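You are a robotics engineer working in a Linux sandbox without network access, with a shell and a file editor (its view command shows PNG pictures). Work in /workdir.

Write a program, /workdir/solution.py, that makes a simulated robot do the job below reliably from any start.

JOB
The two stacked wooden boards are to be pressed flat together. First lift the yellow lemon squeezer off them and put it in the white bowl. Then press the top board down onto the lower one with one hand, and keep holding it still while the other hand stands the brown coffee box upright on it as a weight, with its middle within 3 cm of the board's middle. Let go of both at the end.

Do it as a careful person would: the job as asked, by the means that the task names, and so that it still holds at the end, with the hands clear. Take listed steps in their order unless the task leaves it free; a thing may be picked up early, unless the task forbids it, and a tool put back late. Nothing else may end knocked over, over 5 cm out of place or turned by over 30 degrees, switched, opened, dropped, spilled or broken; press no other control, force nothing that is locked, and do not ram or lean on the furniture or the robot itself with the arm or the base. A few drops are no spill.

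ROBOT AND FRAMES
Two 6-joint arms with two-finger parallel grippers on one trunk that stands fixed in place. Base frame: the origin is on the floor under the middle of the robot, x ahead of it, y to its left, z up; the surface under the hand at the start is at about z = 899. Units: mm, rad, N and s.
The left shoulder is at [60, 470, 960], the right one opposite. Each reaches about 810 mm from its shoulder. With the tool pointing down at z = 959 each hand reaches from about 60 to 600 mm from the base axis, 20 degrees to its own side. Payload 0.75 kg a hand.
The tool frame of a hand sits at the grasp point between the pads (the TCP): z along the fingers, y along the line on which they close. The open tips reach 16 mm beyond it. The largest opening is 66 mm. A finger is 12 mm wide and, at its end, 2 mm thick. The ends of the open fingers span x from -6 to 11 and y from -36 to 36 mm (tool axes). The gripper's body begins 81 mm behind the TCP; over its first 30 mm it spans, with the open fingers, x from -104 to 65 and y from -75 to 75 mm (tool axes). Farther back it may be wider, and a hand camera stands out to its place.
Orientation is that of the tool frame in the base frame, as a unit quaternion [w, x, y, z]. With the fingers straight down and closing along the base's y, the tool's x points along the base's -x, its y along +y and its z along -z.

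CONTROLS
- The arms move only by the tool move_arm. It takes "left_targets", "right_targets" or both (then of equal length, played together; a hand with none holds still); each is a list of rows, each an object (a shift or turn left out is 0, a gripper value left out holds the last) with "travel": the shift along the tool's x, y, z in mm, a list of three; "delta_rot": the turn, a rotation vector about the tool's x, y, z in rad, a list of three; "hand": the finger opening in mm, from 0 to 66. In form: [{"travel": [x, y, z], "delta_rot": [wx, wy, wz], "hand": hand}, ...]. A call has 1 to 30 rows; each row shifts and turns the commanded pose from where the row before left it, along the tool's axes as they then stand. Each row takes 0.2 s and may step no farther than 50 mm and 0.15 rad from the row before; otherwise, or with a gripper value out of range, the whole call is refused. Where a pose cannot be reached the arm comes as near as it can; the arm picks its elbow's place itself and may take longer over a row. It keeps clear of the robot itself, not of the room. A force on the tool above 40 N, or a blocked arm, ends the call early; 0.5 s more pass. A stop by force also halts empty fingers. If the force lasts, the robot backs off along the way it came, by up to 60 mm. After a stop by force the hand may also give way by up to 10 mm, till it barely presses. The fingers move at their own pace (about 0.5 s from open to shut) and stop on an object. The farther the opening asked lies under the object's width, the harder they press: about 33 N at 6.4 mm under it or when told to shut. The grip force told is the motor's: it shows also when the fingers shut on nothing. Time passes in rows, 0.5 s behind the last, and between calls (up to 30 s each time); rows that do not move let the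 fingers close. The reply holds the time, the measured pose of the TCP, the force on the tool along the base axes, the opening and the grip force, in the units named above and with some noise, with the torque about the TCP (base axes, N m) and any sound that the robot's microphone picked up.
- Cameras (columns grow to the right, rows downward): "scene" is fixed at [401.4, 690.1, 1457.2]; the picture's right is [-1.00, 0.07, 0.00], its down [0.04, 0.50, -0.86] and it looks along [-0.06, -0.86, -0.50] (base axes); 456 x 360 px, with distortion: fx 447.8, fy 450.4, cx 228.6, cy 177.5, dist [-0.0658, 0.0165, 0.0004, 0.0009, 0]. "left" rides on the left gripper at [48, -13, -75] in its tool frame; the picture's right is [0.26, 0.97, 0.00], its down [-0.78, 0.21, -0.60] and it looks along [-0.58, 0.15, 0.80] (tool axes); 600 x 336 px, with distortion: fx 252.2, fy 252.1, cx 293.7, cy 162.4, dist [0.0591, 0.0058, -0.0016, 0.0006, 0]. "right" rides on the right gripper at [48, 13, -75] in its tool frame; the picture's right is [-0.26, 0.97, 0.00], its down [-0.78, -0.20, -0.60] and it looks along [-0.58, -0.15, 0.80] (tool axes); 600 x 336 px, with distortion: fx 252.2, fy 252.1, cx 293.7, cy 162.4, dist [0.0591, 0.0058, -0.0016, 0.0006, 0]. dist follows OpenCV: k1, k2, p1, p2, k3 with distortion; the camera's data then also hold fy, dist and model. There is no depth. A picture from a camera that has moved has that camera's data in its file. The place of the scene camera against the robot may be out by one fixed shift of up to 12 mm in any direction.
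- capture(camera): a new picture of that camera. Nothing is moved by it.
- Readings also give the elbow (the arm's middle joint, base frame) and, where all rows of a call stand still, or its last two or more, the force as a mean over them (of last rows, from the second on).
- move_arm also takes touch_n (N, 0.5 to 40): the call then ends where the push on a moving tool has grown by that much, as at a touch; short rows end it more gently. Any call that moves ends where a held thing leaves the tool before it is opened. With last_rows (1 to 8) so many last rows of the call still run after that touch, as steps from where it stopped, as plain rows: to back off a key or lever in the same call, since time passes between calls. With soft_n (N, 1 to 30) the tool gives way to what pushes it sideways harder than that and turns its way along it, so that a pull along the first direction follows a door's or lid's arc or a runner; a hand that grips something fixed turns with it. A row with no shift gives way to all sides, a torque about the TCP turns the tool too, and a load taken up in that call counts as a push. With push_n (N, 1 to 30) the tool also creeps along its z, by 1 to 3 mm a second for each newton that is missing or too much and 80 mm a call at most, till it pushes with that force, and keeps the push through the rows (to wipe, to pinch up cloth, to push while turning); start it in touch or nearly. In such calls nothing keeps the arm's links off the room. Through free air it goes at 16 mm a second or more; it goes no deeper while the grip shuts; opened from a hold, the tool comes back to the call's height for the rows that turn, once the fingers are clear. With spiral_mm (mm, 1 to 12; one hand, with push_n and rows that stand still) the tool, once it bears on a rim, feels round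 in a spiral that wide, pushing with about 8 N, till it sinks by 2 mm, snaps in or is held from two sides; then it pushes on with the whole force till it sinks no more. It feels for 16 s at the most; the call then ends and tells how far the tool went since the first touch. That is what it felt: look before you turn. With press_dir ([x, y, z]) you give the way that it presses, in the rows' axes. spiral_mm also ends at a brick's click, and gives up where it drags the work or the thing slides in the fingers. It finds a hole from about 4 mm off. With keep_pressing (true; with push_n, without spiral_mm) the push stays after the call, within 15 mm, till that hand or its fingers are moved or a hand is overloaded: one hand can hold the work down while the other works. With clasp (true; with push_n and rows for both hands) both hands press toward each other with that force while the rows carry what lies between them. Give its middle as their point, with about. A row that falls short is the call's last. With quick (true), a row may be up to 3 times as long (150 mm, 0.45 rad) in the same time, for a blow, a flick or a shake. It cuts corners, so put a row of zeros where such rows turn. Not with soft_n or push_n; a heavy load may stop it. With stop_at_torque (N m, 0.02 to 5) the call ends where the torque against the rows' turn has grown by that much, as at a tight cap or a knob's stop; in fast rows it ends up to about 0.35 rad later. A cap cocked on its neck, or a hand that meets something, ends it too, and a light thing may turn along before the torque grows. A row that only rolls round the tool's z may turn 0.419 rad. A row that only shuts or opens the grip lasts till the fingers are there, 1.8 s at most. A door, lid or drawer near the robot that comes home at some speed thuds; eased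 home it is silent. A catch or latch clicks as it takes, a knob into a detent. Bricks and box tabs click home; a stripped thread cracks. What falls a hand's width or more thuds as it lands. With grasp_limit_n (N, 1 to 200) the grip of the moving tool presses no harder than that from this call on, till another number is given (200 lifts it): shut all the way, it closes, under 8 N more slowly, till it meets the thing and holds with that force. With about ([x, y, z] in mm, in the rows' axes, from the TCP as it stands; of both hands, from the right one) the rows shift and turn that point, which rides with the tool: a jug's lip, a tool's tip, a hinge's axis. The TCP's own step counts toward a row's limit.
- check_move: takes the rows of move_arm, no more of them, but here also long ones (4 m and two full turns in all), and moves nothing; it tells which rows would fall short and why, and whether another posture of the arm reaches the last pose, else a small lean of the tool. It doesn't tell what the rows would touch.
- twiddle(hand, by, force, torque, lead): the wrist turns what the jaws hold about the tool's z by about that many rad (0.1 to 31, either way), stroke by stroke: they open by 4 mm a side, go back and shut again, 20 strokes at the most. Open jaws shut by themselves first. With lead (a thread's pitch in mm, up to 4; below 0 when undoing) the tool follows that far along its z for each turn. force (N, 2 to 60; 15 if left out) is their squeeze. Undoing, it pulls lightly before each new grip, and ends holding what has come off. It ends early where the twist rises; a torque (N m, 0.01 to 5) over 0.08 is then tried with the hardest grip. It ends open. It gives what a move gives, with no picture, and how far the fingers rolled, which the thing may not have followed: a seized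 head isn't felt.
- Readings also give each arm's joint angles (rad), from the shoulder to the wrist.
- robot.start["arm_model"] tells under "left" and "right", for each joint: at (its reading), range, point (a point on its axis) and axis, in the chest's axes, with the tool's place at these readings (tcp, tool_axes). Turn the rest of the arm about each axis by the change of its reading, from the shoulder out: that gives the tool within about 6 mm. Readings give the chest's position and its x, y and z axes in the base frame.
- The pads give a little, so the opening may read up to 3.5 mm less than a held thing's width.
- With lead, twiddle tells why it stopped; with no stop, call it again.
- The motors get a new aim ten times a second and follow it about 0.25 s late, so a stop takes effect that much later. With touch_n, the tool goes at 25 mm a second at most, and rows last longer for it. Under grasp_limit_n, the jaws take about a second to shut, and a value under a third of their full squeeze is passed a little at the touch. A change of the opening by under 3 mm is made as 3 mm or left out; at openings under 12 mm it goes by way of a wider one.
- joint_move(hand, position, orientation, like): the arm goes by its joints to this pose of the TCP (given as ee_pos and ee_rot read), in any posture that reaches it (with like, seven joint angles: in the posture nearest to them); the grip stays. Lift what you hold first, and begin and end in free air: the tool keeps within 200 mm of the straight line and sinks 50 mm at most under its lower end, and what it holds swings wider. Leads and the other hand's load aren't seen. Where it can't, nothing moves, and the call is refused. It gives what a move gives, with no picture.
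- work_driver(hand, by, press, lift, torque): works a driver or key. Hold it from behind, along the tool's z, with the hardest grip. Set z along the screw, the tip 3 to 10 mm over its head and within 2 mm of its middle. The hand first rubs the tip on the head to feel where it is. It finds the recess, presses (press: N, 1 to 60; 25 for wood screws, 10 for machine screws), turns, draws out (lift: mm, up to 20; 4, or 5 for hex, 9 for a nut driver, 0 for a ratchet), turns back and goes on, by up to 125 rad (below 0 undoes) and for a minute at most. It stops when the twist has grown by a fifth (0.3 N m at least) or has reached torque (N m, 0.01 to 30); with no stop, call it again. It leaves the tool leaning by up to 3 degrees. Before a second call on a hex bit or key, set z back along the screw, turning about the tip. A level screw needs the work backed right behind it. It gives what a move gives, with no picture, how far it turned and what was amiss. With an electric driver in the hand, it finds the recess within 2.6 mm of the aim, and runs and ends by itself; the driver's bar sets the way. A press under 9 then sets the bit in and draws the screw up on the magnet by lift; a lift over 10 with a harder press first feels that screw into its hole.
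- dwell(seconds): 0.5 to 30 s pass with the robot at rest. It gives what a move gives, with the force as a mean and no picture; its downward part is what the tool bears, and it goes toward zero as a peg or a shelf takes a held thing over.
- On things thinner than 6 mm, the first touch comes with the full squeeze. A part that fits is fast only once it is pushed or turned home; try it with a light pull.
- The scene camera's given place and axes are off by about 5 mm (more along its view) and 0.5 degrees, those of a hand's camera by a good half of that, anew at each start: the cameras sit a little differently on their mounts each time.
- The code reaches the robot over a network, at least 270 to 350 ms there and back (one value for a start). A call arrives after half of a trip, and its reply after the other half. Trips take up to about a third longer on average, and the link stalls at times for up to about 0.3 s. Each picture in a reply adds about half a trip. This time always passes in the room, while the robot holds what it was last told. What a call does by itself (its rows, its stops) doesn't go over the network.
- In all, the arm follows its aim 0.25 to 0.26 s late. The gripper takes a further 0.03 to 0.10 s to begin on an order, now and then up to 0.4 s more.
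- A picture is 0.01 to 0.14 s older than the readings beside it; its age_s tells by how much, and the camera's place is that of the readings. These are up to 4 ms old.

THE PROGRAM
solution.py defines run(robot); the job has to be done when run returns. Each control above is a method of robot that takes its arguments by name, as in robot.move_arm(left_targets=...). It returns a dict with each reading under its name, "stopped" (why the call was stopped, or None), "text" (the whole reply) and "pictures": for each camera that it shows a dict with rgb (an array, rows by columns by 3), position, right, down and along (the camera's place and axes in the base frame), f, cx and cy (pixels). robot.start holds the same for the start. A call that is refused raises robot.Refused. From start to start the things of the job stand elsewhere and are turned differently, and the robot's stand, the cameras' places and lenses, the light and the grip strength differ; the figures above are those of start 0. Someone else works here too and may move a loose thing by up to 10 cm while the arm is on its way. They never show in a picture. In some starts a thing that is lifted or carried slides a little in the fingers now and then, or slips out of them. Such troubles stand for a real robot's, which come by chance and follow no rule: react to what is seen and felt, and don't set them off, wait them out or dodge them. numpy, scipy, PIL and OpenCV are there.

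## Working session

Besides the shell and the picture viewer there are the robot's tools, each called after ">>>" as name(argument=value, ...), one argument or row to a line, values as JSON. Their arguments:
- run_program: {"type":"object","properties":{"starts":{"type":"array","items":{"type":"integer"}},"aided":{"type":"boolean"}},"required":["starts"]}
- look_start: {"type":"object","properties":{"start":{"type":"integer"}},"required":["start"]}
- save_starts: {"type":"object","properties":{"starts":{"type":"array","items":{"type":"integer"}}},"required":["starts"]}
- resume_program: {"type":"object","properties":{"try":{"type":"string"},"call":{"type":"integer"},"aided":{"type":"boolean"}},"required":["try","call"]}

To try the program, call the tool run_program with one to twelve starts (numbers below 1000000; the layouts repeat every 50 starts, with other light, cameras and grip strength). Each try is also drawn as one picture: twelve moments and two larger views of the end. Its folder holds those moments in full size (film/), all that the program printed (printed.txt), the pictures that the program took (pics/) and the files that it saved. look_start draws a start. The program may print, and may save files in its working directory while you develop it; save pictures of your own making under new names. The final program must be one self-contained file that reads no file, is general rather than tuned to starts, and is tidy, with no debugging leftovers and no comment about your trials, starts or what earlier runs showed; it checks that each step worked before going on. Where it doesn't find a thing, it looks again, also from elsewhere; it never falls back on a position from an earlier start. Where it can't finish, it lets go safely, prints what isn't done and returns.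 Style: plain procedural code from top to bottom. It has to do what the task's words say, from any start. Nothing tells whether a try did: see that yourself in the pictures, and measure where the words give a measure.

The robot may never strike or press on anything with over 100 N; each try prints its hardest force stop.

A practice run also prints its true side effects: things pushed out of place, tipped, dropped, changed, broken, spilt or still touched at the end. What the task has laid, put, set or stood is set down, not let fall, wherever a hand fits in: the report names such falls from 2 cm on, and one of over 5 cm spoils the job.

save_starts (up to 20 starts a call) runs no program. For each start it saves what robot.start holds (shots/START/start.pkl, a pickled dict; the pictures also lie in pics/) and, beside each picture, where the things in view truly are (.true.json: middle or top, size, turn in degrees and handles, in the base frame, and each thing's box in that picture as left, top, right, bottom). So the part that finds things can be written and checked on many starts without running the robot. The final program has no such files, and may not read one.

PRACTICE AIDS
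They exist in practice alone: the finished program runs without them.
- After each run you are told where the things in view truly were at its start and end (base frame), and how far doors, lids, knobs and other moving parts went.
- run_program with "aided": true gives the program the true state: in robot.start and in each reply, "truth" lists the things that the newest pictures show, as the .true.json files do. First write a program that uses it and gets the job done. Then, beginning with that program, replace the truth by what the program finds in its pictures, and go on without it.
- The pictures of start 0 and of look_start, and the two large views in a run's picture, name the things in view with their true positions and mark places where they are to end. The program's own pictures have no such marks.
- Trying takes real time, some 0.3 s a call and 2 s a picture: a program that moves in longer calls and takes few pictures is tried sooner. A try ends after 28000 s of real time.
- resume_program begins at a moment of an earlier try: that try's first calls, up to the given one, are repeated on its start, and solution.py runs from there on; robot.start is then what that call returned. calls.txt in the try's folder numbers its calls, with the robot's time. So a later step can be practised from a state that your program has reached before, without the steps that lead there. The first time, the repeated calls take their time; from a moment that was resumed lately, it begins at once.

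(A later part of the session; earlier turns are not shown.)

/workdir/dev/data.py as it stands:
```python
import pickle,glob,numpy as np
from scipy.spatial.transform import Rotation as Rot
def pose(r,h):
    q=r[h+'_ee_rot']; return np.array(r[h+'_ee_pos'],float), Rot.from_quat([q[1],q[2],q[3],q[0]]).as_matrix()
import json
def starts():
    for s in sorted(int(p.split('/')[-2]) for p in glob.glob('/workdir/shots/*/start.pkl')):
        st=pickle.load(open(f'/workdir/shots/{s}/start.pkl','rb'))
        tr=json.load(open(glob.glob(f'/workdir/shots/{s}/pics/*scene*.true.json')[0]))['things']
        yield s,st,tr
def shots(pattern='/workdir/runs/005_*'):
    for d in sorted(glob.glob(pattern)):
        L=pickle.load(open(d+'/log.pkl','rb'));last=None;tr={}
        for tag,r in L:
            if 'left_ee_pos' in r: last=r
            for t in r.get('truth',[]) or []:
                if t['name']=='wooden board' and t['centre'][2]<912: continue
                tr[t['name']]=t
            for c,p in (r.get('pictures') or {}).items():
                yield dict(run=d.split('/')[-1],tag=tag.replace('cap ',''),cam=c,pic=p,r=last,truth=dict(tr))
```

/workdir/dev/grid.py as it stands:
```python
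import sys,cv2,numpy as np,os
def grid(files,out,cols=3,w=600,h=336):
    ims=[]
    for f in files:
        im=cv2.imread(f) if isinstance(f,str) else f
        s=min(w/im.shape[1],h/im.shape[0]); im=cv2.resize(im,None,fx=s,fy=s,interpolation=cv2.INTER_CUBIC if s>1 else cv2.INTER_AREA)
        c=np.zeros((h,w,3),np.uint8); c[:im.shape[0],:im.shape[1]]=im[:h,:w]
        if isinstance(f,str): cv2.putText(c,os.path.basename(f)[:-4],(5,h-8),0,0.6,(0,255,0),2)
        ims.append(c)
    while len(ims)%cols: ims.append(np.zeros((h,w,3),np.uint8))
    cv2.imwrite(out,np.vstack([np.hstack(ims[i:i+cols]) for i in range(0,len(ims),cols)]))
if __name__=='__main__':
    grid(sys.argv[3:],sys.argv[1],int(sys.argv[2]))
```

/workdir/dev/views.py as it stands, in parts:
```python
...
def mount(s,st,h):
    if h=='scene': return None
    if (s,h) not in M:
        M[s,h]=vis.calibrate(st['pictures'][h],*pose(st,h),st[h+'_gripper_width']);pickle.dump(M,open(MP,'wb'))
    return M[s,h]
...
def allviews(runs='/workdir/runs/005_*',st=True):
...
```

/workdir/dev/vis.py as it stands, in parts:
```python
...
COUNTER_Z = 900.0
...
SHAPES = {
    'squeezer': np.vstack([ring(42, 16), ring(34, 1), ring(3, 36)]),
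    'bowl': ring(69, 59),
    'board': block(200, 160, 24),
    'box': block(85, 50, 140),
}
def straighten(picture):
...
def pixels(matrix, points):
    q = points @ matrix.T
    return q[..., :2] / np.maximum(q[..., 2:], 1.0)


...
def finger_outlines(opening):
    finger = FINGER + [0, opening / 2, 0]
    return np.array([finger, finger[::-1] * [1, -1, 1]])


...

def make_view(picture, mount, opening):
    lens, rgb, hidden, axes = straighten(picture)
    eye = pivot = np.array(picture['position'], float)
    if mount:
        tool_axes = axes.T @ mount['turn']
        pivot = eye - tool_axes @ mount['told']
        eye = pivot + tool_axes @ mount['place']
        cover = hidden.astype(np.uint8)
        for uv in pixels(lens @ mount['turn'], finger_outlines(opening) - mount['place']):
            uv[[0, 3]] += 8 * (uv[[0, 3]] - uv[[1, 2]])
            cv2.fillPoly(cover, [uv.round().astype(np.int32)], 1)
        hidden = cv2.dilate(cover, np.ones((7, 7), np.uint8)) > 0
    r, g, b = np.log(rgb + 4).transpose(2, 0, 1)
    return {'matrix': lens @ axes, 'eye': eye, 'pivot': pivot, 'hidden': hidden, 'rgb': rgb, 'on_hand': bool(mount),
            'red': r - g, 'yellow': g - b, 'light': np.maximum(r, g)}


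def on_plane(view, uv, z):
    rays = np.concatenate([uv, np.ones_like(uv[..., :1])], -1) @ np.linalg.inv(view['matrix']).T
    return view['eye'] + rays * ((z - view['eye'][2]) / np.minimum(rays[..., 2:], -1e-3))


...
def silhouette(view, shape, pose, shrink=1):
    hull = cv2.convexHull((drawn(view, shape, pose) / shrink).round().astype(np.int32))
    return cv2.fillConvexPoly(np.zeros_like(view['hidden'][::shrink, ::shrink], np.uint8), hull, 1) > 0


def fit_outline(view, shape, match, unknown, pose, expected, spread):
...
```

View /workdir/dev/t.png

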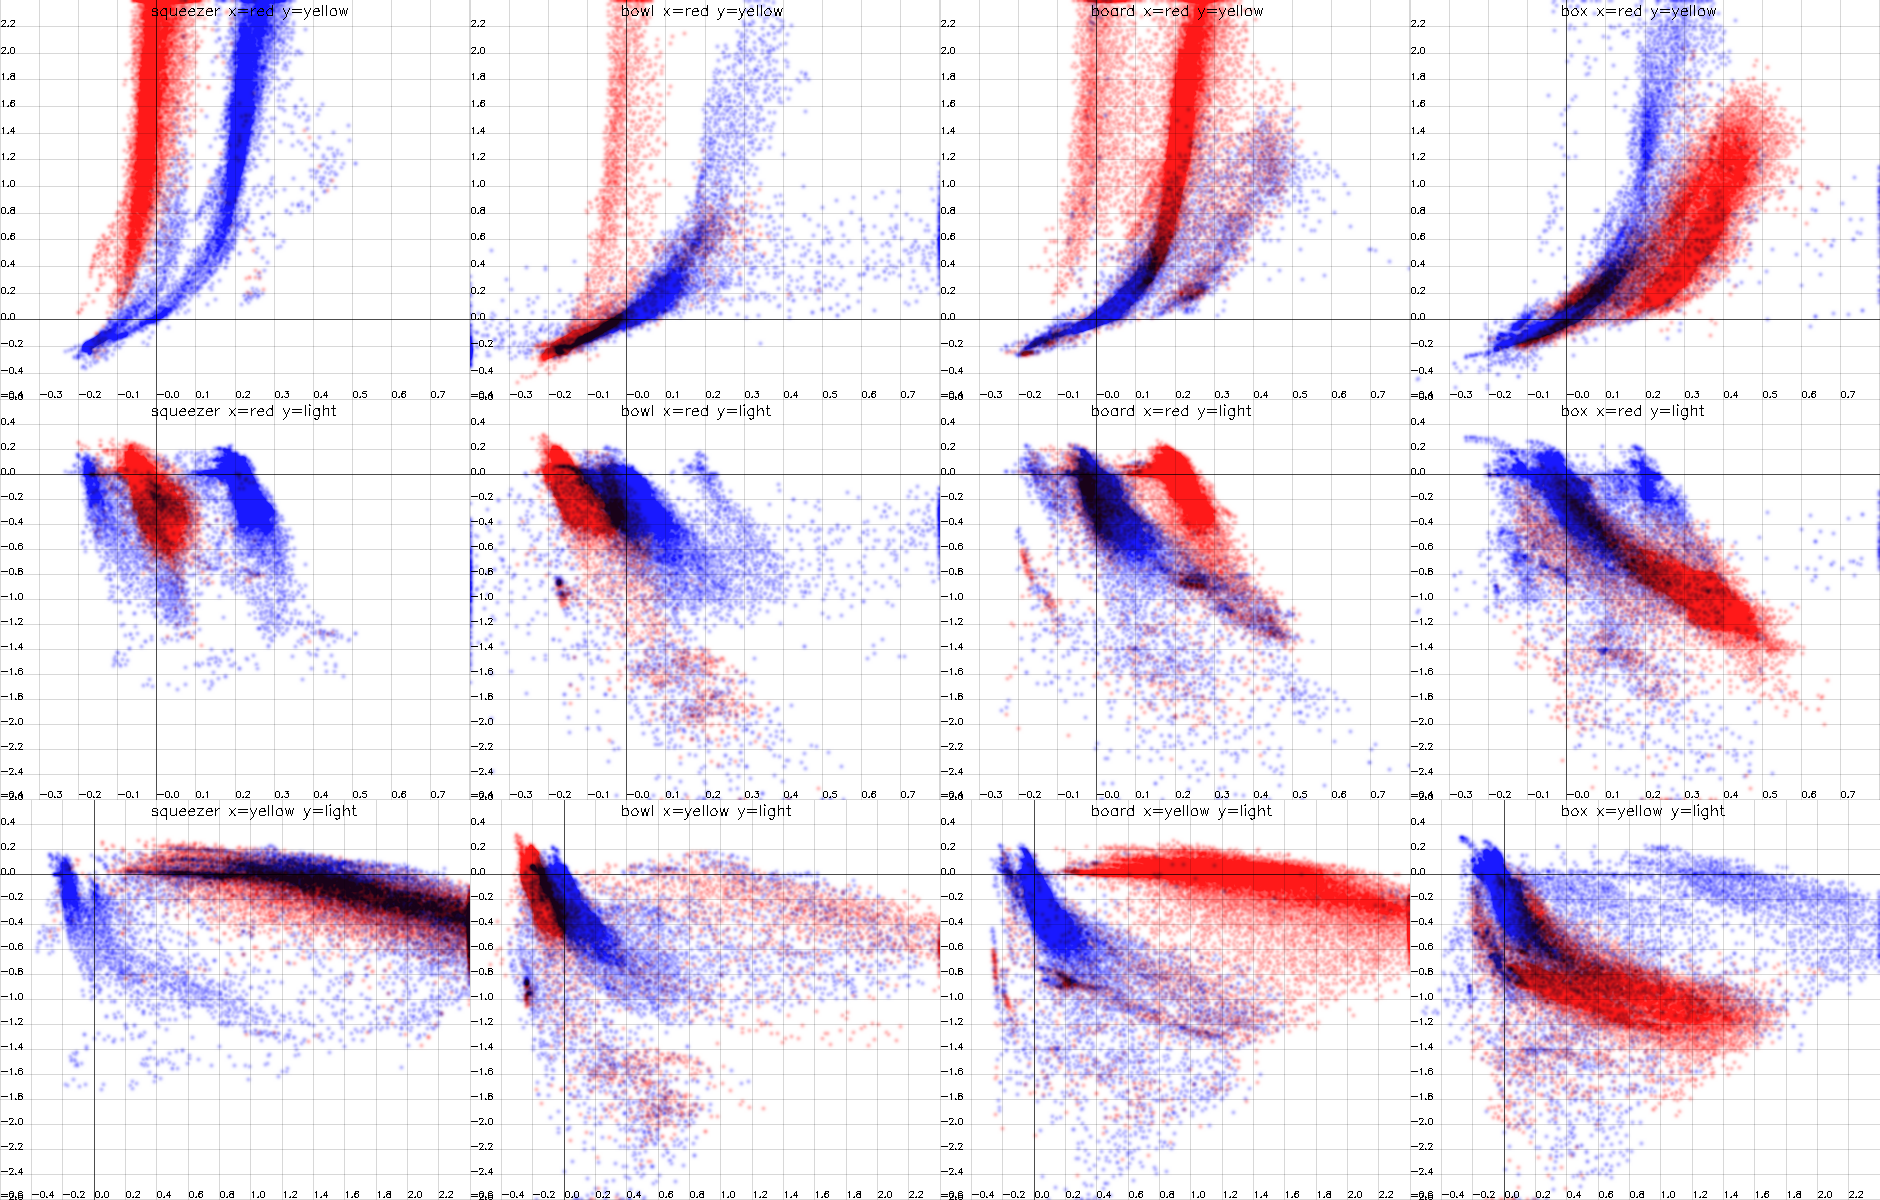

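```bash
cd /workdir && python3 - <<'E'
s=open('dev/vis.py').read()
a=s.index("def make_view");b=s.index("def on_plane")
s=s[:a]+'''def make_view(picture, mount, opening, tints, camera):
    lens, rgb, hidden, axes = straighten(picture)
    eye = pivot = np.array(picture['position'], float)
    if mount:
        tool_axes = axes.T @ mount['turn']
        pivot = eye - tool_axes @ mount['told']
        eye = pivot + tool_axes @ mount['place']
        cover = hidden.astype(np.uint8)
        for uv in pixels(lens @ mount['turn'], finger_outlines(opening) - mount['place']):
            uv[[0, 3]] += 8 * (uv[[0, 3]] - uv[[1, 2]])
            cv2.fillPoly(cover, [uv.round().astype(np.int32)], 1)
        hidden = cv2.dilate(cover, np.ones((7, 7), np.uint8)) > 0
    view = {'matrix': lens @ axes, 'eye': eye, 'pivot': pivot, 'hidden': hidden, 'lean': 0.04 if mount else 0.01, 'rgb': rgb}
    r, g, b = np.log(rgb + 4).transpose(2, 0, 1)
    red, yellow, light = r - g, g - b, np.maximum(r, g)
    light -= np.percentile(light[~hidden], 75)
    if camera not in tints:
        spots = on_plane(view, np.indices(hidden.shape)[::-1].transpose(1, 2, 0), COUNTER_Z)
        counter = in_work_area(spots) & ~hidden & (light > -0.7) & (yellow < 0.9)
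        tints[camera] = np.median(red[counter]), np.median(yellow[counter])
    red, yellow = red - tints[camera][0], yellow - tints[camera][1]
    hue = red - np.interp(yellow, [-0.3, 0, 0.4, 0.8, 2.4], [-0.3, 0, 0.13, 0.18, 0.25])
    margins = {
        'squeezer': [(-0.11 - hue) / 0.2, (yellow + 0.7 * light - 0.2) / 0.5, (light + 1.2) / 0.4],
        'bowl': [(-0.1 - red - 0.2 * light) / 0.12, (light + 0.8) / 0.4, (0.2 - yellow) / 0.2],
        'board': [(0.12 - np.abs(hue)) / 0.2, (yellow + light - 0.3) / 0.5, (light + 1.1) / 0.4],
        'box': [(hue - 0.05) / 0.14, (-0.45 - light) / 0.5, (0.7 - red) / 0.2, (light + 1.9) / 0.4],
    }
    view['match'] = {name: np.clip(0.5 + np.min(rules, 0), 0, 1).astype(np.float32) for name, rules in margins.items()}
    view['match']['box'] = cv2.morphologyEx(view['match']['box'], cv2.MORPH_CLOSE, np.ones((7, 7)))
    view['dark'] = light < -0.85
    return view


def in_work_area(spots):
    return (spots[..., 0] > 220) & (spots[..., 0] < 720) & (np.abs(spots[..., 1]) < 480)


'''+s[b:]
s+='''

def find(view, name, foot, foot_doubt=5, near=None, within=None):
    shape, match = SHAPES[name], view['match'][name]
    covers = {'squeezer': [], 'bowl': ['squeezer', 'box'], 'board': ['squeezer', 'bowl', 'box'], 'box': []}[name]
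    covered = np.any([view['dark'] & (name != 'box')] + [view['match'][other] > 0.5 for other in covers], 0) & (match < 0.5)
    unknown = view['hidden'] | (cv2.morphologyEx(covered.astype(np.uint8), cv2.MORPH_OPEN, np.ones((7, 7))) > 0)
    votes = np.where(unknown, -0.1, 2 * match - 1)[::3, ::3]
    patches = cv2.morphologyEx(((match > 0.5) & ~unknown).astype(np.uint8), cv2.MORPH_OPEN, np.ones((3, 3)))
    count, _, stats, middles = cv2.connectedComponentsWithStats(patches)
    spread = np.array([300, 300, foot_doubt, 3, view['lean'], view['lean']])
    found = []
    for patch in sorted(range(1, count), key=lambda k: -stats[k, cv2.CC_STAT_AREA])[:12]:
        spot = on_plane(view, middles[patch], foot + shape[:, 2].mean())
        if not in_work_area(spot) or (near is not None and np.linalg.norm((spot - near)[:2]) > within + 60):
            continue
        if stats[patch, cv2.CC_STAT_AREA] < max(40, 0.15 * silhouette(view, shape, [*spot[:2], foot, 0, 0, 0]).sum()):
            continue
        searches = [minimize(lambda p: -votes[silhouette(view, shape, [p[0], p[1], foot, p[2], 0, 0], 3)].sum(), [0, 0, 0], method='Nelder-Mead',
                             options={'initial_simplex': [*spot[:2], yaw] + np.diag([25, 25, 0.4, 0])[:, :3], 'xatol': 1, 'fatol': 2})
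                    for yaw in ((0, 0.8, 1.6, 2.4) if len(shape) == 8 else (0,))]
        for search in sorted(searches, key=lambda s: s.fun)[:2]:
            x, y, yaw = search.x
            start = np.array([x, y, foot, yaw, 0, 0])
            fit = fit_outline(view, shape, match, unknown, start, start, spread)
            if fit:
                found.append(fit)
    return found
'''
open('dev/vis.py','w').write(s)
E
cat > dev/evalv.py <<'E'
import sys,time;sys.path.insert(0,'/workdir/dev')
from views import *
import cv2
from vis import *
from multiprocessing import Pool
cv2.setNumThreads(1)
TI={}
def view(x):
    t=TI.setdefault(x['s'],{})
    if x['cam'] not in t: make_view(x['start']['pictures'][x['cam']],x['mount'],66,t,x['cam'])
    return make_view(x['pic'],x['mount'],x['w'],t,x['cam'])
def one(i):
    x=X[i];v=view(x);out=[]
    for n in SHAPES:
        if n not in x['truth'] or (n,x['tag']) in[('squeezer','sqlift'),('squeezer','overbowl'),('box','boxlift'),('box','overboard'),('box','boxdown')]: continue
        t=x['truth'][n];p=np.array([*t['centre'][:2],t['foot_top_z'][0] if n!='board' else 900,np.radians(t['yaw']),0,0])
        t0=time.time();F=find(v,n,p[2])
        for f in F: f['d']=f['pose']-p;f['d'][3]=(f['d'][3]+np.pi/2)%np.pi-np.pi/2 if n in('box','board') else 0
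        out.append(dict(i=i,s=x['s'],tag=x['tag'],cam=x['cam'],n=n,F=F,t=time.time()-t0))
    return out
X=list(allviews())
if __name__=='__main__':
    with Pool(2) as P: R=sum(P.map(one,range(len(X))),[])
    pickle.dump(R,open('/workdir/dev/eval.pkl','wb'))
E
export OMP_NUM_THREADS=1 OPENBLAS_NUM_THREADS=1; time python3 dev/evalv.py; cat > dev/rep.py <<'E'
import pickle,numpy as np,collections,sys
np.set_printoptions(precision=1,suppress=True,linewidth=200)
R=pickle.load(open('/workdir/dev/eval.pkl','rb'))
def ok(f): return f['fill']>.7 and f['edged']>.55 and f['strain']<4 and f['doubt']<20 and f['seen']>.25
def pick(r):
    F=[f for f in r['F'] if ok(f)]
    return max(F,key=lambda f:f['fill']*f['edged']*f['seen']**.5-.02*f['strain']**2) if F else None
if __name__=='__main__':
  G=collections.defaultdict(list)
  for r in R: G[r['n'],r['cam'],r['tag'] if r['cam']!='scene' or r['tag']=='start' else 'run'].append(r)
  for k in sorted(G):
    B=[pick(r) for r in G[k]];D=np.array([f['d']*[1,1,1,57,57,57] for f in B if f])
    if len(D): print(k,len(D),'/',len(B),'mean',D.mean(0)[:4],'sd',D.std(0)[:4],'doubt %.1f'%np.mean([f['doubt'] for f in B if f]),'t %.2f'%np.mean([r['t'] for r in G[k]]))
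  for r in R:
    f=pick(r)
    if f and (np.hypot(*f['d'][:2])>35 or abs(f['d'][3])>.2): print('BAD',r['i'],r['s'],r['n'],r['cam'],r['tag'],f['d']*[1,1,1,57,57,57],*['%s %.2f'%(k,f[k]) for k in('fill','edged','seen','strain','doubt')])
E
python3 dev/rep.py
```

```text
('board', 'left', 'board3') 8 / 8 mean [-5.2 -8.8 -0.2 -0.6] sd [8.3 3.7 1.5 2.7] doubt 5.2 t 0.07
('board', 'left', 'box1') 6 / 8 mean [  4.8 -28.7  -0.3 -29.8] sd [29.9 21.4  0.3 38.7] doubt 9.1 t 0.06
('board', 'left', 'box2') 4 / 8 mean [ 35.2 -44.1  -0.2 -64.2] sd [22.6 19.7  0.8 34.5] doubt 12.1 t 0.08
('board', 'left', 'boxlift') 1 / 8 mean [ 31.7 -40.8   0.   84.9] sd [0. 0. 0. 0.] doubt 8.6 t 0.05
('board', 'left', 'check') 8 / 8 mean [ -3.6 -10.6   1.5  -0.4] sd [7.6 2.6 2.7 2.8] doubt 6.0 t 0.09
('board', 'left', 'start') 36 / 40 mean [ 2.3 -6.6 -1.8 -0.2] sd [4.7 6.2 1.7 2.3] doubt 5.3 t 0.07
('board', 'right', 'board1') 8 / 8 mean [ 5.2 -0.8 -2.4 -0.7] sd [5.2 9.1 3.2 1.7] doubt 3.3 t 0.07
('board', 'right', 'board2') 8 / 8 mean [ 0.3 -3.8  0.2 10.8] sd [10.3 22.8  4.5 28.9] doubt 3.5 t 0.11
('board', 'right', 'bowl') 4 / 8 mean [21.4 24.8 -1.6 20.8] sd [25.2 23.4  1.  36.9] doubt 8.5 t 0.10
('board', 'right', 'overbowl') 1 / 8 mean [-11.6  18.2  -0.1  87.8] sd [0. 0. 0. 0.] doubt 6.5 t 0.14
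('board', 'right', 'sq1') 11 / 11 mean [ 5.3  2.6 -1.1 -0.2] sd [4.5 6.4 3.1 1.7] doubt 4.0 t 0.07
('board', 'right', 'sq2') 9 / 11 mean [  7.4   3.2  -3.5 -10.1] sd [15.7 10.1  3.9 28.1] doubt 3.5 t 0.13
('board', 'right', 'sqlift') 1 / 10 mean [ 35.   28.    0.  -88.9] sd [0. 0. 0. 0.] doubt 11.7 t 0.10
('board', 'right', 'start') 37 / 40 mean [ 4.2  3.6 -0.9  4.4] sd [ 8.4 11.4  1.3 19.8] doubt 5.9 t 0.07
('board', 'scene', 'run') 39 / 39 mean [ 0.9 -1.7 -0.   0.2] sd [5.7 8.  1.3 0.7] doubt 13.3 t 0.06
('board', 'scene', 'start') 40 / 40 mean [ 1.5 -2.1 -0.7  0.3] sd [ 8.5 12.2  1.4  0.6] doubt 12.4 t 0.06
('bowl', 'left', 'board3') 7 / 8 mean [-13.1  24.2   0.6   0. ] sd [14.3  6.   0.9  0. ] doubt 10.3 t 0.07
('bowl', 'left', 'box1') 5 / 8 mean [-9.9 40.2  0.5  0. ] sd [19.6 14.5  0.7  0. ] doubt 13.5 t 0.09
('bowl', 'left', 'box2') 1 / 8 mean [-4.7 61.3  1.2  0. ] sd [0. 0. 0. 0.] doubt 19.0 t 0.09
('bowl', 'left', 'check') 1 / 8 mean [-2.9 15.   1.4  0. ] sd [0. 0. 0. 0.] doubt 7.5 t 0.10
('bowl', 'left', 'start') 4 / 40 mean [ 36.  390.6   2.3   0. ] sd [ 64.3 159.1   1.5   0. ] doubt 11.4 t 0.08
('bowl', 'right', 'board1') 8 / 8 mean [-10.2   2.5  -0.7   0. ] sd [4.3 7.6 1.8 0. ] doubt 3.0 t 0.09
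('bowl', 'right', 'bowl') 8 / 8 mean [-3.5 -4.8 -0.9  0. ] sd [2.2 4.8 1.7 0. ] doubt 1.9 t 0.08
('bowl', 'right', 'overbowl') 1 / 8 mean [2.5 1.6 2.3 0. ] sd [0. 0. 0. 0.] doubt 3.6 t 0.04
('bowl', 'right', 'sq1') 11 / 11 mean [-5.8  1.9  1.1  0. ] sd [ 4.3 10.1  1.5  0. ] doubt 4.7 t 0.13
('bowl', 'right', 'start') 40 / 40 mean [-11.7   3.4  -0.3   0. ] sd [3.9 8.7 1.5 0. ] doubt 4.3 t 0.06
('bowl', 'scene', 'run') 23 / 39 mean [-16.2   4.3   1.2   0. ] sd [51.7 24.4  0.6  0. ] doubt 15.7 t 0.11
('bowl', 'scene', 'start') 33 / 40 mean [-3.8  2.5  1.1  0. ] sd [ 8.  13.   0.9  0. ] doubt 14.5 t 0.09
('box', 'left', 'board3') 6 / 8 mean [-0.2 -4.  -0.6 -0.4] sd [4.5 6.6 2.7 2.7] doubt 4.5 t 0.11
('box', 'left', 'box1') 6 / 8 mean [-2.6 -3.9 -0.8 -1.2] sd [4.9 4.8 3.3 2.8] doubt 4.3 t 0.15
('box', 'left', 'box2') 6 / 8 mean [ 10.5 -41.8  -0.4 -27.6] sd [ 7.8 20.1  3.4 51. ] doubt 6.7 t 0.14
('box', 'left', 'check') 7 / 8 mean [-2.8 -2.7 -0.2 -1.7] sd [7.9 4.6 2.8 2.3] doubt 5.1 t 0.16
('box', 'left', 'start') 40 / 40 mean [ 2.9  0.1 -1.8 -0.4] sd [7.4 6.6 1.6 2.3] doubt 6.0 t 0.10
('box', 'right', 'board1') 3 / 8 mean [16.6 -2.3 -1.4 -2.7] sd [3.4 8.3 1.2 0.8] doubt 9.2 t 0.03
('box', 'right', 'board2') 7 / 8 mean [ 6.6  2.9  0.1 -0.2] sd [14.7 14.3  1.4  3.5] doubt 6.1 t 0.07
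('box', 'right', 'sq1') 4 / 11 mean [13.  -2.9 -1.5 -2.6] sd [5.3 5.7 1.3 0.6] doubt 7.0 t 0.03
('box', 'right', 'sq2') 3 / 11 mean [ 2.7 -6.  -1.3 -0.6] sd [14.1 26.3  0.9  4.5] doubt 8.7 t 0.02
('box', 'right', 'sqlift') 1 / 10 mean [ 86.1  71.5  -2.6 -17.3] sd [0. 0. 0. 0.] doubt 6.3 t 0.03
('box', 'scene', 'run') 19 / 31 mean [-0.7 -0.4 -0.4 -1.1] sd [4.9 5.9 0.8 2.3] doubt 13.9 t 0.18
('box', 'scene', 'start') 31 / 40 mean [ -1.9 -24.2  -0.8  -0. ] sd [ 13.9 123.1   0.9   1.6] doubt 13.5 t 0.18
('squeezer', 'left', 'board3') 1 / 8 mean [-6.3 -3.9  1.1  0. ] sd [0. 0. 0. 0.] doubt 7.7 t 0.02
('squeezer', 'left', 'box1') 1 / 8 mean [ 2.2 -7.5  1.3  0. ] sd [0. 0. 0. 0.] doubt 9.3 t 0.00
('squeezer', 'left', 'box2') 1 / 8 mean [14.1 -3.3  1.2  0. ] sd [0. 0. 0. 0.] doubt 6.9 t 0.01
('squeezer', 'left', 'check') 1 / 8 mean [-7.  -1.8  1.4  0. ] sd [0. 0. 0. 0.] doubt 7.7 t 0.01
('squeezer', 'left', 'start') 15 / 40 mean [-1.9 -3.1 -0.2  0. ] sd [13.1 10.3  0.5  0. ] doubt 13.7 t 0.01
('squeezer', 'right', 'board1') 5 / 8 mean [ 5.9 -0.5  0.1  0. ] sd [11.  13.9  1.4  0. ] doubt 7.0 t 0.04
('squeezer', 'right', 'board2') 1 / 8 mean [-12.2  21.7   3.    0. ] sd [0. 0. 0. 0.] doubt 4.1 t 0.01
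('squeezer', 'right', 'bowl') 7 / 8 mean [ 0.2 -4.3  0.7  0. ] sd [6.3 5.4 2.3 0. ] doubt 5.0 t 0.03
('squeezer', 'right', 'sq1') 11 / 11 mean [ 2.3 -0.9  0.   0. ] sd [3.2 9.5 1.5 0. ] doubt 7.0 t 0.03
('squeezer', 'right', 'sq2') 11 / 11 mean [ 0.7  2.3 -2.   0. ] sd [3.7 5.6 3.8 0. ] doubt 1.5 t 0.04
('squeezer', 'right', 'start') 12 / 40 mean [ 3.4 -6.2 -0.4  0. ] sd [10.  14.8  0.4  0. ] doubt 14.8 t 0.01
('squeezer', 'scene', 'run') 26 / 39 mean [-1.2 -4.5  0.2  0. ] sd [6.3 5.9 0.4 0. ] doubt 15.6 t 0.02
('squeezer', 'scene', 'start') 37 / 40 mean [-1.6 -0.9 -0.1  0. ] sd [8.1 8.3 0.2 0. ] doubt 15.8 t 0.03
BAD 30 10 bowl left start [ 73.7 281.2   2.3   0.    0.3  -3.4] fill 0.86 edged 0.57 seen 1.00 strain 1.57 doubt 11.01
BAD 39 13 bowl left start [-64.2 665.5  -0.2   0.   -0.7   0.3] fill 0.89 edged 0.59 seen 0.31 strain 0.35 doubt 19.43
BAD 40 13 board right start [-19.7  23.8   0.4  87.1  -0.1  -0.1] fill 0.80 edged 0.86 seen 0.43 strain 0.11 doubt 11.87
BAD 48 16 bowl left start [ 27.6 303.7   3.1   0.    0.   -3.7] fill 0.72 edged 0.66 seen 0.79 strain 1.74 doubt 7.44
BAD 69 53 bowl left start [106.8 311.9   3.9   0.    0.6  -7.5] fill 0.81 edged 0.59 seen 0.98 strain 3.43 doubt 7.83
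BAD 86 58 box scene start [ -69.5 -697.4   -0.    -0.6   -0.    -0. ] fill 0.78 edged 0.59 seen 0.34 strain 0.15 doubt 14.73
BAD 100 63 board right start [-17.5  23.6   0.5  86.9  -0.3  -0. ] fill 0.84 edged 0.83 seen 0.44 strain 0.16 doubt 11.79
BAD 124 0 board right overbowl [-11.6  18.2  -0.1  87.8  -0.1  -0. ] fill 0.90 edged 0.69 seen 0.30 strain 0.05 doubt 6.47
BAD 126 0 board right bowl [34.2 28.9 -2.  -3.4 -2.8  0.7] fill 0.96 edged 0.96 seen 0.47 strain 1.34 doubt 11.85
BAD 132 0 box left box2 [ 17.  -64.5  -1.6 -83.1   1.2  -1.4] fill 0.92 edged 0.76 seen 0.65 strain 0.92 doubt 3.25
BAD 133 0 board left boxlift [ 31.7 -40.8   0.   84.9  -1.6  -0.6] fill 0.91 edged 1.00 seen 0.34 strain 0.75 doubt 8.61
BAD 146 10 board right board2 [-20.4 -57.6   9.2  87.   -1.3  -1.9] fill 0.98 edged 0.87 seen 0.46 strain 2.11 doubt 4.63
BAD 149 10 board left box1 [ 54.  -68.6   0.1 -84.2  -0.7  -1.2] fill 0.97 edged 0.95 seen 0.69 strain 0.61 doubt 9.70
BAD 150 10 board left box2 [ 69.7 -48.3   0.7 -81.1  -1.5  -1.4] fill 0.99 edged 0.98 seen 0.44 strain 0.93 doubt 11.75
BAD 150 10 box left box2 [ 21.2 -53.1   4.9 -38.5  -3.3   0.8] fill 0.96 edged 0.76 seen 0.76 strain 1.79 doubt 4.95
BAD 166 13 bowl left board3 [-29.2  24.   -1.    0.    0.   -0.3] fill 0.76 edged 0.91 seen 0.94 strain 0.26 doubt 8.48
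BAD 167 13 bowl left box1 [-36.3  39.   -0.4   0.   -0.5  -1. ] fill 0.73 edged 0.96 seen 0.94 strain 0.49 doubt 13.44
BAD 168 13 box left box2 [  2.6 -38.2  -5.5 -85.4   2.8  -0.1] fill 0.82 edged 0.56 seen 0.59 strain 1.71 doubt 17.03
BAD 173 13 bowl scene end [-258.   102.1   -0.     0.     0.     0. ] fill 0.94 edged 0.76 seen 0.41 strain 0.24 doubt 19.75
BAD 180 2 board right bowl [56.4 61.3 -1.4 84.6 -3.3  0.9] fill 0.90 edged 0.98 seen 0.48 strain 1.54 doubt 10.35
BAD 184 2 bowl left board3 [-19.   35.    0.2   0.   -0.7  -0.1] fill 0.87 edged 1.00 seen 0.29 strain 0.34 doubt 17.59
BAD 186 2 board left box2 [ 27.9 -73.7  -0.8 -88.2   2.2  -0. ] fill 0.96 edged 1.00 seen 0.51 strain 0.97 doubt 14.90
BAD 202 3 bowl left board3 [-23.9  26.    0.1   0.   -0.3  -0.4] fill 0.86 edged 1.00 seen 0.35 strain 0.21 doubt 13.96
BAD 203 3 bowl left box1 [-31.   53.5  -0.1   0.   -0.4   0.2] fill 0.72 edged 0.73 seen 0.94 strain 0.24 doubt 16.88
BAD 213 7 board right sqlift [ 35.   28.    0.  -88.9   0.   -0. ] fill 0.92 edged 0.67 seen 0.27 strain 0.14 doubt 11.72
BAD 219 7 board right sq2 [ 51.   29.6  -7.5 -89.5  -2.1   2.5] fill 0.90 edged 0.68 seen 0.33 strain 2.09 doubt 5.09
BAD 226 7 board left box1 [ 39.2 -43.7  -0.7 -84.7   1.4   0.4] fill 0.93 edged 0.88 seen 0.50 strain 0.67 doubt 11.70
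BAD 227 7 board left box2 [ 36.5 -33.9  -1.2 -82.9   0.7  -1.3] fill 0.93 edged 0.85 seen 0.52 strain 0.69 doubt 9.41
BAD 227 7 box left box2 [ 11.6 -37.7   2.8 -20.1  -1.4   2.6] fill 0.96 edged 0.72 seen 0.63 strain 1.41 doubt 9.19
BAD 238 8 box right sqlift [ 86.1  71.5  -2.6 -17.3  -2.6   1.4] fill 0.98 edged 0.68 seen 1.00 strain 1.42 doubt 6.26
BAD 242 8 squeezer right board1 [ 27.1 -26.6  -1.    0.    2.4   2.2] fill 0.93 edged 0.56 seen 1.00 strain 1.45 doubt 8.83
BAD 246 8 bowl left box1 [ 6.9 57.9  0.7  0.  -2.3 -0.7] fill 0.82 edged 0.78 seen 0.84 strain 1.07 doubt 14.66
BAD 247 8 bowl left box2 [-4.7 61.3  1.2  0.  -2.3  0.1] fill 0.71 edged 0.97 seen 0.50 strain 1.07 doubt 19.02
BAD 247 8 box left box2 [ 11.7 -55.4  -2.   63.9   1.7  -2.2] fill 0.91 edged 0.65 seen 0.65 strain 1.30 doubt 3.97
BAD 255 9 box right sq2 [-16.5 -42.   -0.   -6.   -0.4  -0.5] fill 0.73 edged 0.65 seen 0.50 strain 0.28 doubt 19.12
real	0m40.086s
user	1m15.146s
sys	0m0.828s
```

```bash
cd /workdir && for s in 0 9; do grep -v '^   ' runs/005_start$s/printed.txt | sed -e 's/ None / /' -e 's/\[[0-9.]*, [-0-9.]*, [0-9.]*\] \[/[/' | cut -c1-110 | grep -E 'look2|grasp|lift|over b|lower|press|shut|open' ; echo; done; cat runs/005_start0/calls.txt | sed -n 58,62p | cut -c1-300
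```

```text
look2 r t 7.9 [2.1 2.7 5.1] F [2.0, 3.8, 7.4] w 54.0 0.1 
look2 r t 8.9 [  0.3   0.2 -10.6] F [7.7, 10.8, 5.3] w 54.0 0.1 
look2 r t 10.0 [ 0.3 -1.7 -8.4] F [-6.4, -9.4, -7.9] w 54.0 0.0 
look2 r t 11.0 [ 0.3 -1.  -6.6] F [2.1, 2.4, -4.0] w 54.0 0.1 
look2 r t 12.0 [ 0.6  0.7 -5.5] F [9.7, 14.1, -1.0] w 54.0 0.0 
look2 r t 13.0 [ 1.1 -0.1  0.4] F [6.0, 7.3, -5.6] w 54.0 0.1 
grasp r t 15.7 [-1.7 -0.7 26.9] F [-16.6, -23.6, -5.4] w 54.0 0.1 
grasp r t 17.1 [-1.5  1.4  0.8] F [-17.1, -24.0, -4.5] w 54.0 0.0 
grasp r t 18.1 [-1.   1.4  0.3] F [-13.0, -16.8, -2.4] w 54.0 0.0 
shut r t 20.1 [439.8, 51.6, 950.0]  F [-6.1, -6.4, 0.5] w 36.8 12.1 
lift r t 22.3 [ 0.6 -2.3 -0.4] F [-20.4, -26.1, -10.4] w 36.8 13.0 
over bowl r t 25.2 [  0.4   5.2 -14.4] F [13.9, 14.5, 0.9] w 33.8 13.4 
over bowl r t 26.3 [-1.3 -0.3  0.4] F [13.2, 15.0, 1.3] w 33.8 14.1 
lower r t 33.4 [398.9, -132.0, 940.5]  F [0.3, 1.9, 7.4] w 33.8 13.4 
open r t 35.5 [398.8, -132.1, 940.1]  F [0.3, -0.8, -0.5] w 53.8 0.0 
over press r t 45.9 [  0.8   4.2 -10.7] F [5.8, 17.6, 3.4] w 65.8 0.0 
near press r t 48.1 [-2.9  2.1 16.8] F [0.5, 3.4, 6.7] w 37.8 0.1 
near press r t 49.5 [ 1.2 -0.2 -2.9] F [-1.5, -2.7, 4.3] w 9.5 0.0 
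press r t 53.4 [356.0, -4.8, 940.9]  F [-0.6, 3.5, 15.5] w 0.0 25.6 
look2 l t 61.3 [-2.9 -0.7  2.4] F [11.3, -1.8, 3.6] w 66.0 0.0 
look2 l t 62.3 [-1.4 -1.1  2.3] F [6.0, -2.2, 4.8] w 66.0 0.0 
grasp l t 65.5 [2.1 1.8 3.3] F [1.5, 1.4, 7.3] w 66.0 0.2 
grasp l t 66.7 [ 0.1  0.  -0.1] F [0.6, 2.1, 4.1] w 66.0 0.0 
shut l t 68.3 [315.5, 233.7, 1011.4]  F [2.5, 2.0, 4.8] w 49.5 19.7 
lift l t 70.6 [ -0.7   0.6 -16.2] F [2.6, -1.7, -2.9] w 48.8 18.5 
lift l t 71.8 [-0.8  0.4 -1.5] F [1.2, -2.7, -11.0] w 48.8 18.7 
over board l t 76.1 [ 0.5  0.2 16.6] F [-16.4, 12.4, -9.4] w 48.8 18.7 
over board l t 77.3 [ 0.5 -1.5  8.6] F [3.7, -2.4, 7.3] w 48.8 18.1 
over board l t 78.5 [ 0.1 -2.9  7.8] F [10.1, -8.6, 13.9] w 48.8 18.1 
over board l t 79.5 [-0.6 -3.   7.3] F [0.9, -3.7, 10.0] w 48.8 18.5 
over board l t 80.5 [-1.5 -2.3  6.9] F [3.3, -6.5, 13.7] w 49.0 19.6 
over board l t 81.7 [-3.  -1.9  6.3] F [5.5, -8.9, 18.7] w 49.0 19.8 
over board l t 82.8 [-2.8 -1.6  6.2] F [12.1, -14.0, 27.5] w 49.0 19.2 
lower l t 86.5 [437.8, 51.0, 1062.4]  F [-11.6, 3.5, 7.1] w 49.0 19.8 
open l t 89.0 [437.7, 51.0, 1062.5]  F [0.4, -1.1, -0.2] w 66.0 0.0 

look2 r t 8.4 [2.1 3.  6. ] F [0.4, 1.8, 5.1] w 54.0 0.1 
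look2 r t 9.4 [ 1.2  0.5 -5.6] F [6.8, 7.2, 7.0] w 54.0 0.0 
look2 r t 10.6 [-0.1 -1.1 -8.1] F [-5.3, -6.6, -2.9] w 54.0 0.1 
look2 r t 11.8 [-0.7 -0.4 -7.5] F [-1.3, -1.7, -4.1] w 54.0 0.0 
look2 r t 12.8 [-0.5 -0.2 -7. ] F [2.2, 3.8, -4.3] w 54.0 0.0 
look2 r t 13.8 [ 0.8 -0.4 -2.6] F [-1.2, -1.3, -9.0] w 54.0 0.2 
grasp r t 16.5 [ 0.1 -1.  26.8] F [-20.0, -21.8, -4.7] w 54.0 0.2 
grasp r t 18.1 [2.2 2.1 3.1] F [-13.6, -15.2, -3.1] w 54.0 0.0 
grasp r t 19.1 [0.4 2.5 1.9] F [1.1, 2.7, 4.5] w 54.0 0.2 
grasp r t 20.2 [ 0.  -0.2 -0.7] F [4.1, 5.0, 3.1] w 54.0 0.1 
shut r t 22.2 [489.2, -1.7, 944.2]  F [-5.0, -4.7, 1.3] w 35.3 12.5 
lift r t 24.6 [ 0.  -0.3  2.3] F [-22.4, -26.4, -11.4] w 35.3 12.7 
over bowl r t 28.0 [ -0.1   6.  -16.4] F [20.0, 11.9, 2.1] w 35.3 12.7 
over bowl r t 29.2 [-0.3 -3.1 -5.6] F [4.4, 3.6, -5.3] w 35.3 12.3 
over bowl r t 30.4 [ 0.  -3.1  0.1] F [-1.4, -2.2, -9.9] w 35.3 12.9 
lower r t 37.7 [510.8, -198.9, 934.7]  F [7.1, 3.6, 10.6] w 35.1 12.6 
open r t 39.3 [509.4, -198.4, 932.1]  F [4.1, 0.6, 6.9] w 54.2 0.0 
over press r t 49.7 [  1.5   5.2 -13. ] F [9.3, 18.6, 2.5] w 65.9 0.0 
near press r t 52.4 [-0.8  1.6 18. ] F [-0.5, 0.0, 4.6] w 30.7 0.1 
near press r t 53.6 [-0.4  0.6  0.8] F [0.3, -1.6, 3.1] w 5.2 0.0 
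press r t 57.4 [405.1, -56.2, 936.2]  F [-1.4, -0.1, 15.1] w 0.0 11.9 
look2 l t 66.1 [ 2.2  0.  -5.9] F [10.3, -0.2, 2.5] w 65.9 0.1 
look2 l t 67.3 [ 2.6 -0.4 -9.3] F [31.2, -3.3, 7.3] w 65.9 0.2 
look2 l t 68.4 [ 0.2 -0.5 -3.8] F [12.4, -2.1, -2.3] w 65.9 0.1 
look2 l t 69.4 [-1.1 -1.3 -0.3] F [12.7, -2.1, -2.5] w 65.9 0.0 
grasp l t 72.4 [-1.5  2.2 26.8] F [6.8, -0.9, 7.4] w 65.9 0.1 
grasp l t 73.8 [-0.2  0.8  0.9] F [5.3, -0.7, 5.7] w 65.9 0.1 
shut l t 75.4 [563.6, 205.6, 1009.9]  F [7.2, -0.7, 7.3] w 49.1 19.6 
lift l t 77.6 [-0.3 -0.7 -8. ] F [-29.3, 6.8, -12.1] w 49.1 18.7 
lift l t 78.7 [ 0.5 -0.8 -5.3] F [-23.5, 5.8, -11.7] w 49.1 18.9 
over board l t 83.0 [0.1 1.4 5.4] F [-22.6, 19.9, -10.8] w 49.1 18.7 
over board l t 84.0 [ 2.1 -1.4  5.9] F [0.5, 0.8, 3.0] w 49.1 18.8 
over board l t 85.1 [ 0.1 -1.4 -0.2] F [-4.8, 3.1, -0.2] w 49.1 18.8 
lower l t 88.9 [491.3, -2.5, 1041.9]  F [17.6, -12.0, 14.4] w 49.1 19.3 
open l t 90.6 [490.6, -1.3, 1035.2]  F [-0.4, 0.8, 0.3] w 65.9 0.0 

58 86.5 s move_arm
59 86.8 s capture
60 89.0 s move_arm
61 92.0 s move_arm
62 93.8 s move_arm
```

```bash
cd /workdir && cat > dev/show.py <<'E'
import sys;sys.path.insert(0,'/workdir/dev')
from evalv import *
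from rep import R,pick
from grid import grid
def panel(v,n,f,txt=''):
    im=v['rgb'][...,::-1].astype(np.uint8).copy();m=np.dstack([(v['match'][n]*255).astype(np.uint8)]*3);m[v['hidden']]=(90,0,0)
    if f:
        for (a,b),ok,vs in zip(f['uv'],f['ok'],f['vis']):
            if vs:
                for I in(im,m): cv2.circle(I,(int(round(a)),int(round(b))),0 if I is im else 1,(0,255,0) if ok else (0,0,255),-1)
    cv2.putText(m,txt,(3,m.shape[0]-6),0,.5,(0,255,255),1)
    return [im,m]
if __name__=='__main__':
  ims=[]
  for spec in sys.argv[1:]:
    n,tag,ss=spec.split(':')
    for r in R:
        if r['n']==n and r['tag']==tag and str(r['s']) in ss.split(',') and r['cam']!='scene':
            f=pick(r) or (r['F'] or [None])[0]
            ims+=panel(view(X[r['i']]),n,f,'%d %s '%(r['s'],tag)+(str(f['d']*[1,1,1,57,57,57])+' f%.2f e%.2f s%.2f'%(f['fill'],f['edged'],f['seen']) if f else ''))
  grid(ims[:20],'/workdir/dev/t.png',4,480,269)
E
python3 dev/show.py board:check:0,3,9 box:check:0,9 box:box2:0,13 squeezer:sq2:0,10 bowl:overbowl:3
```

```text
(no output)
```

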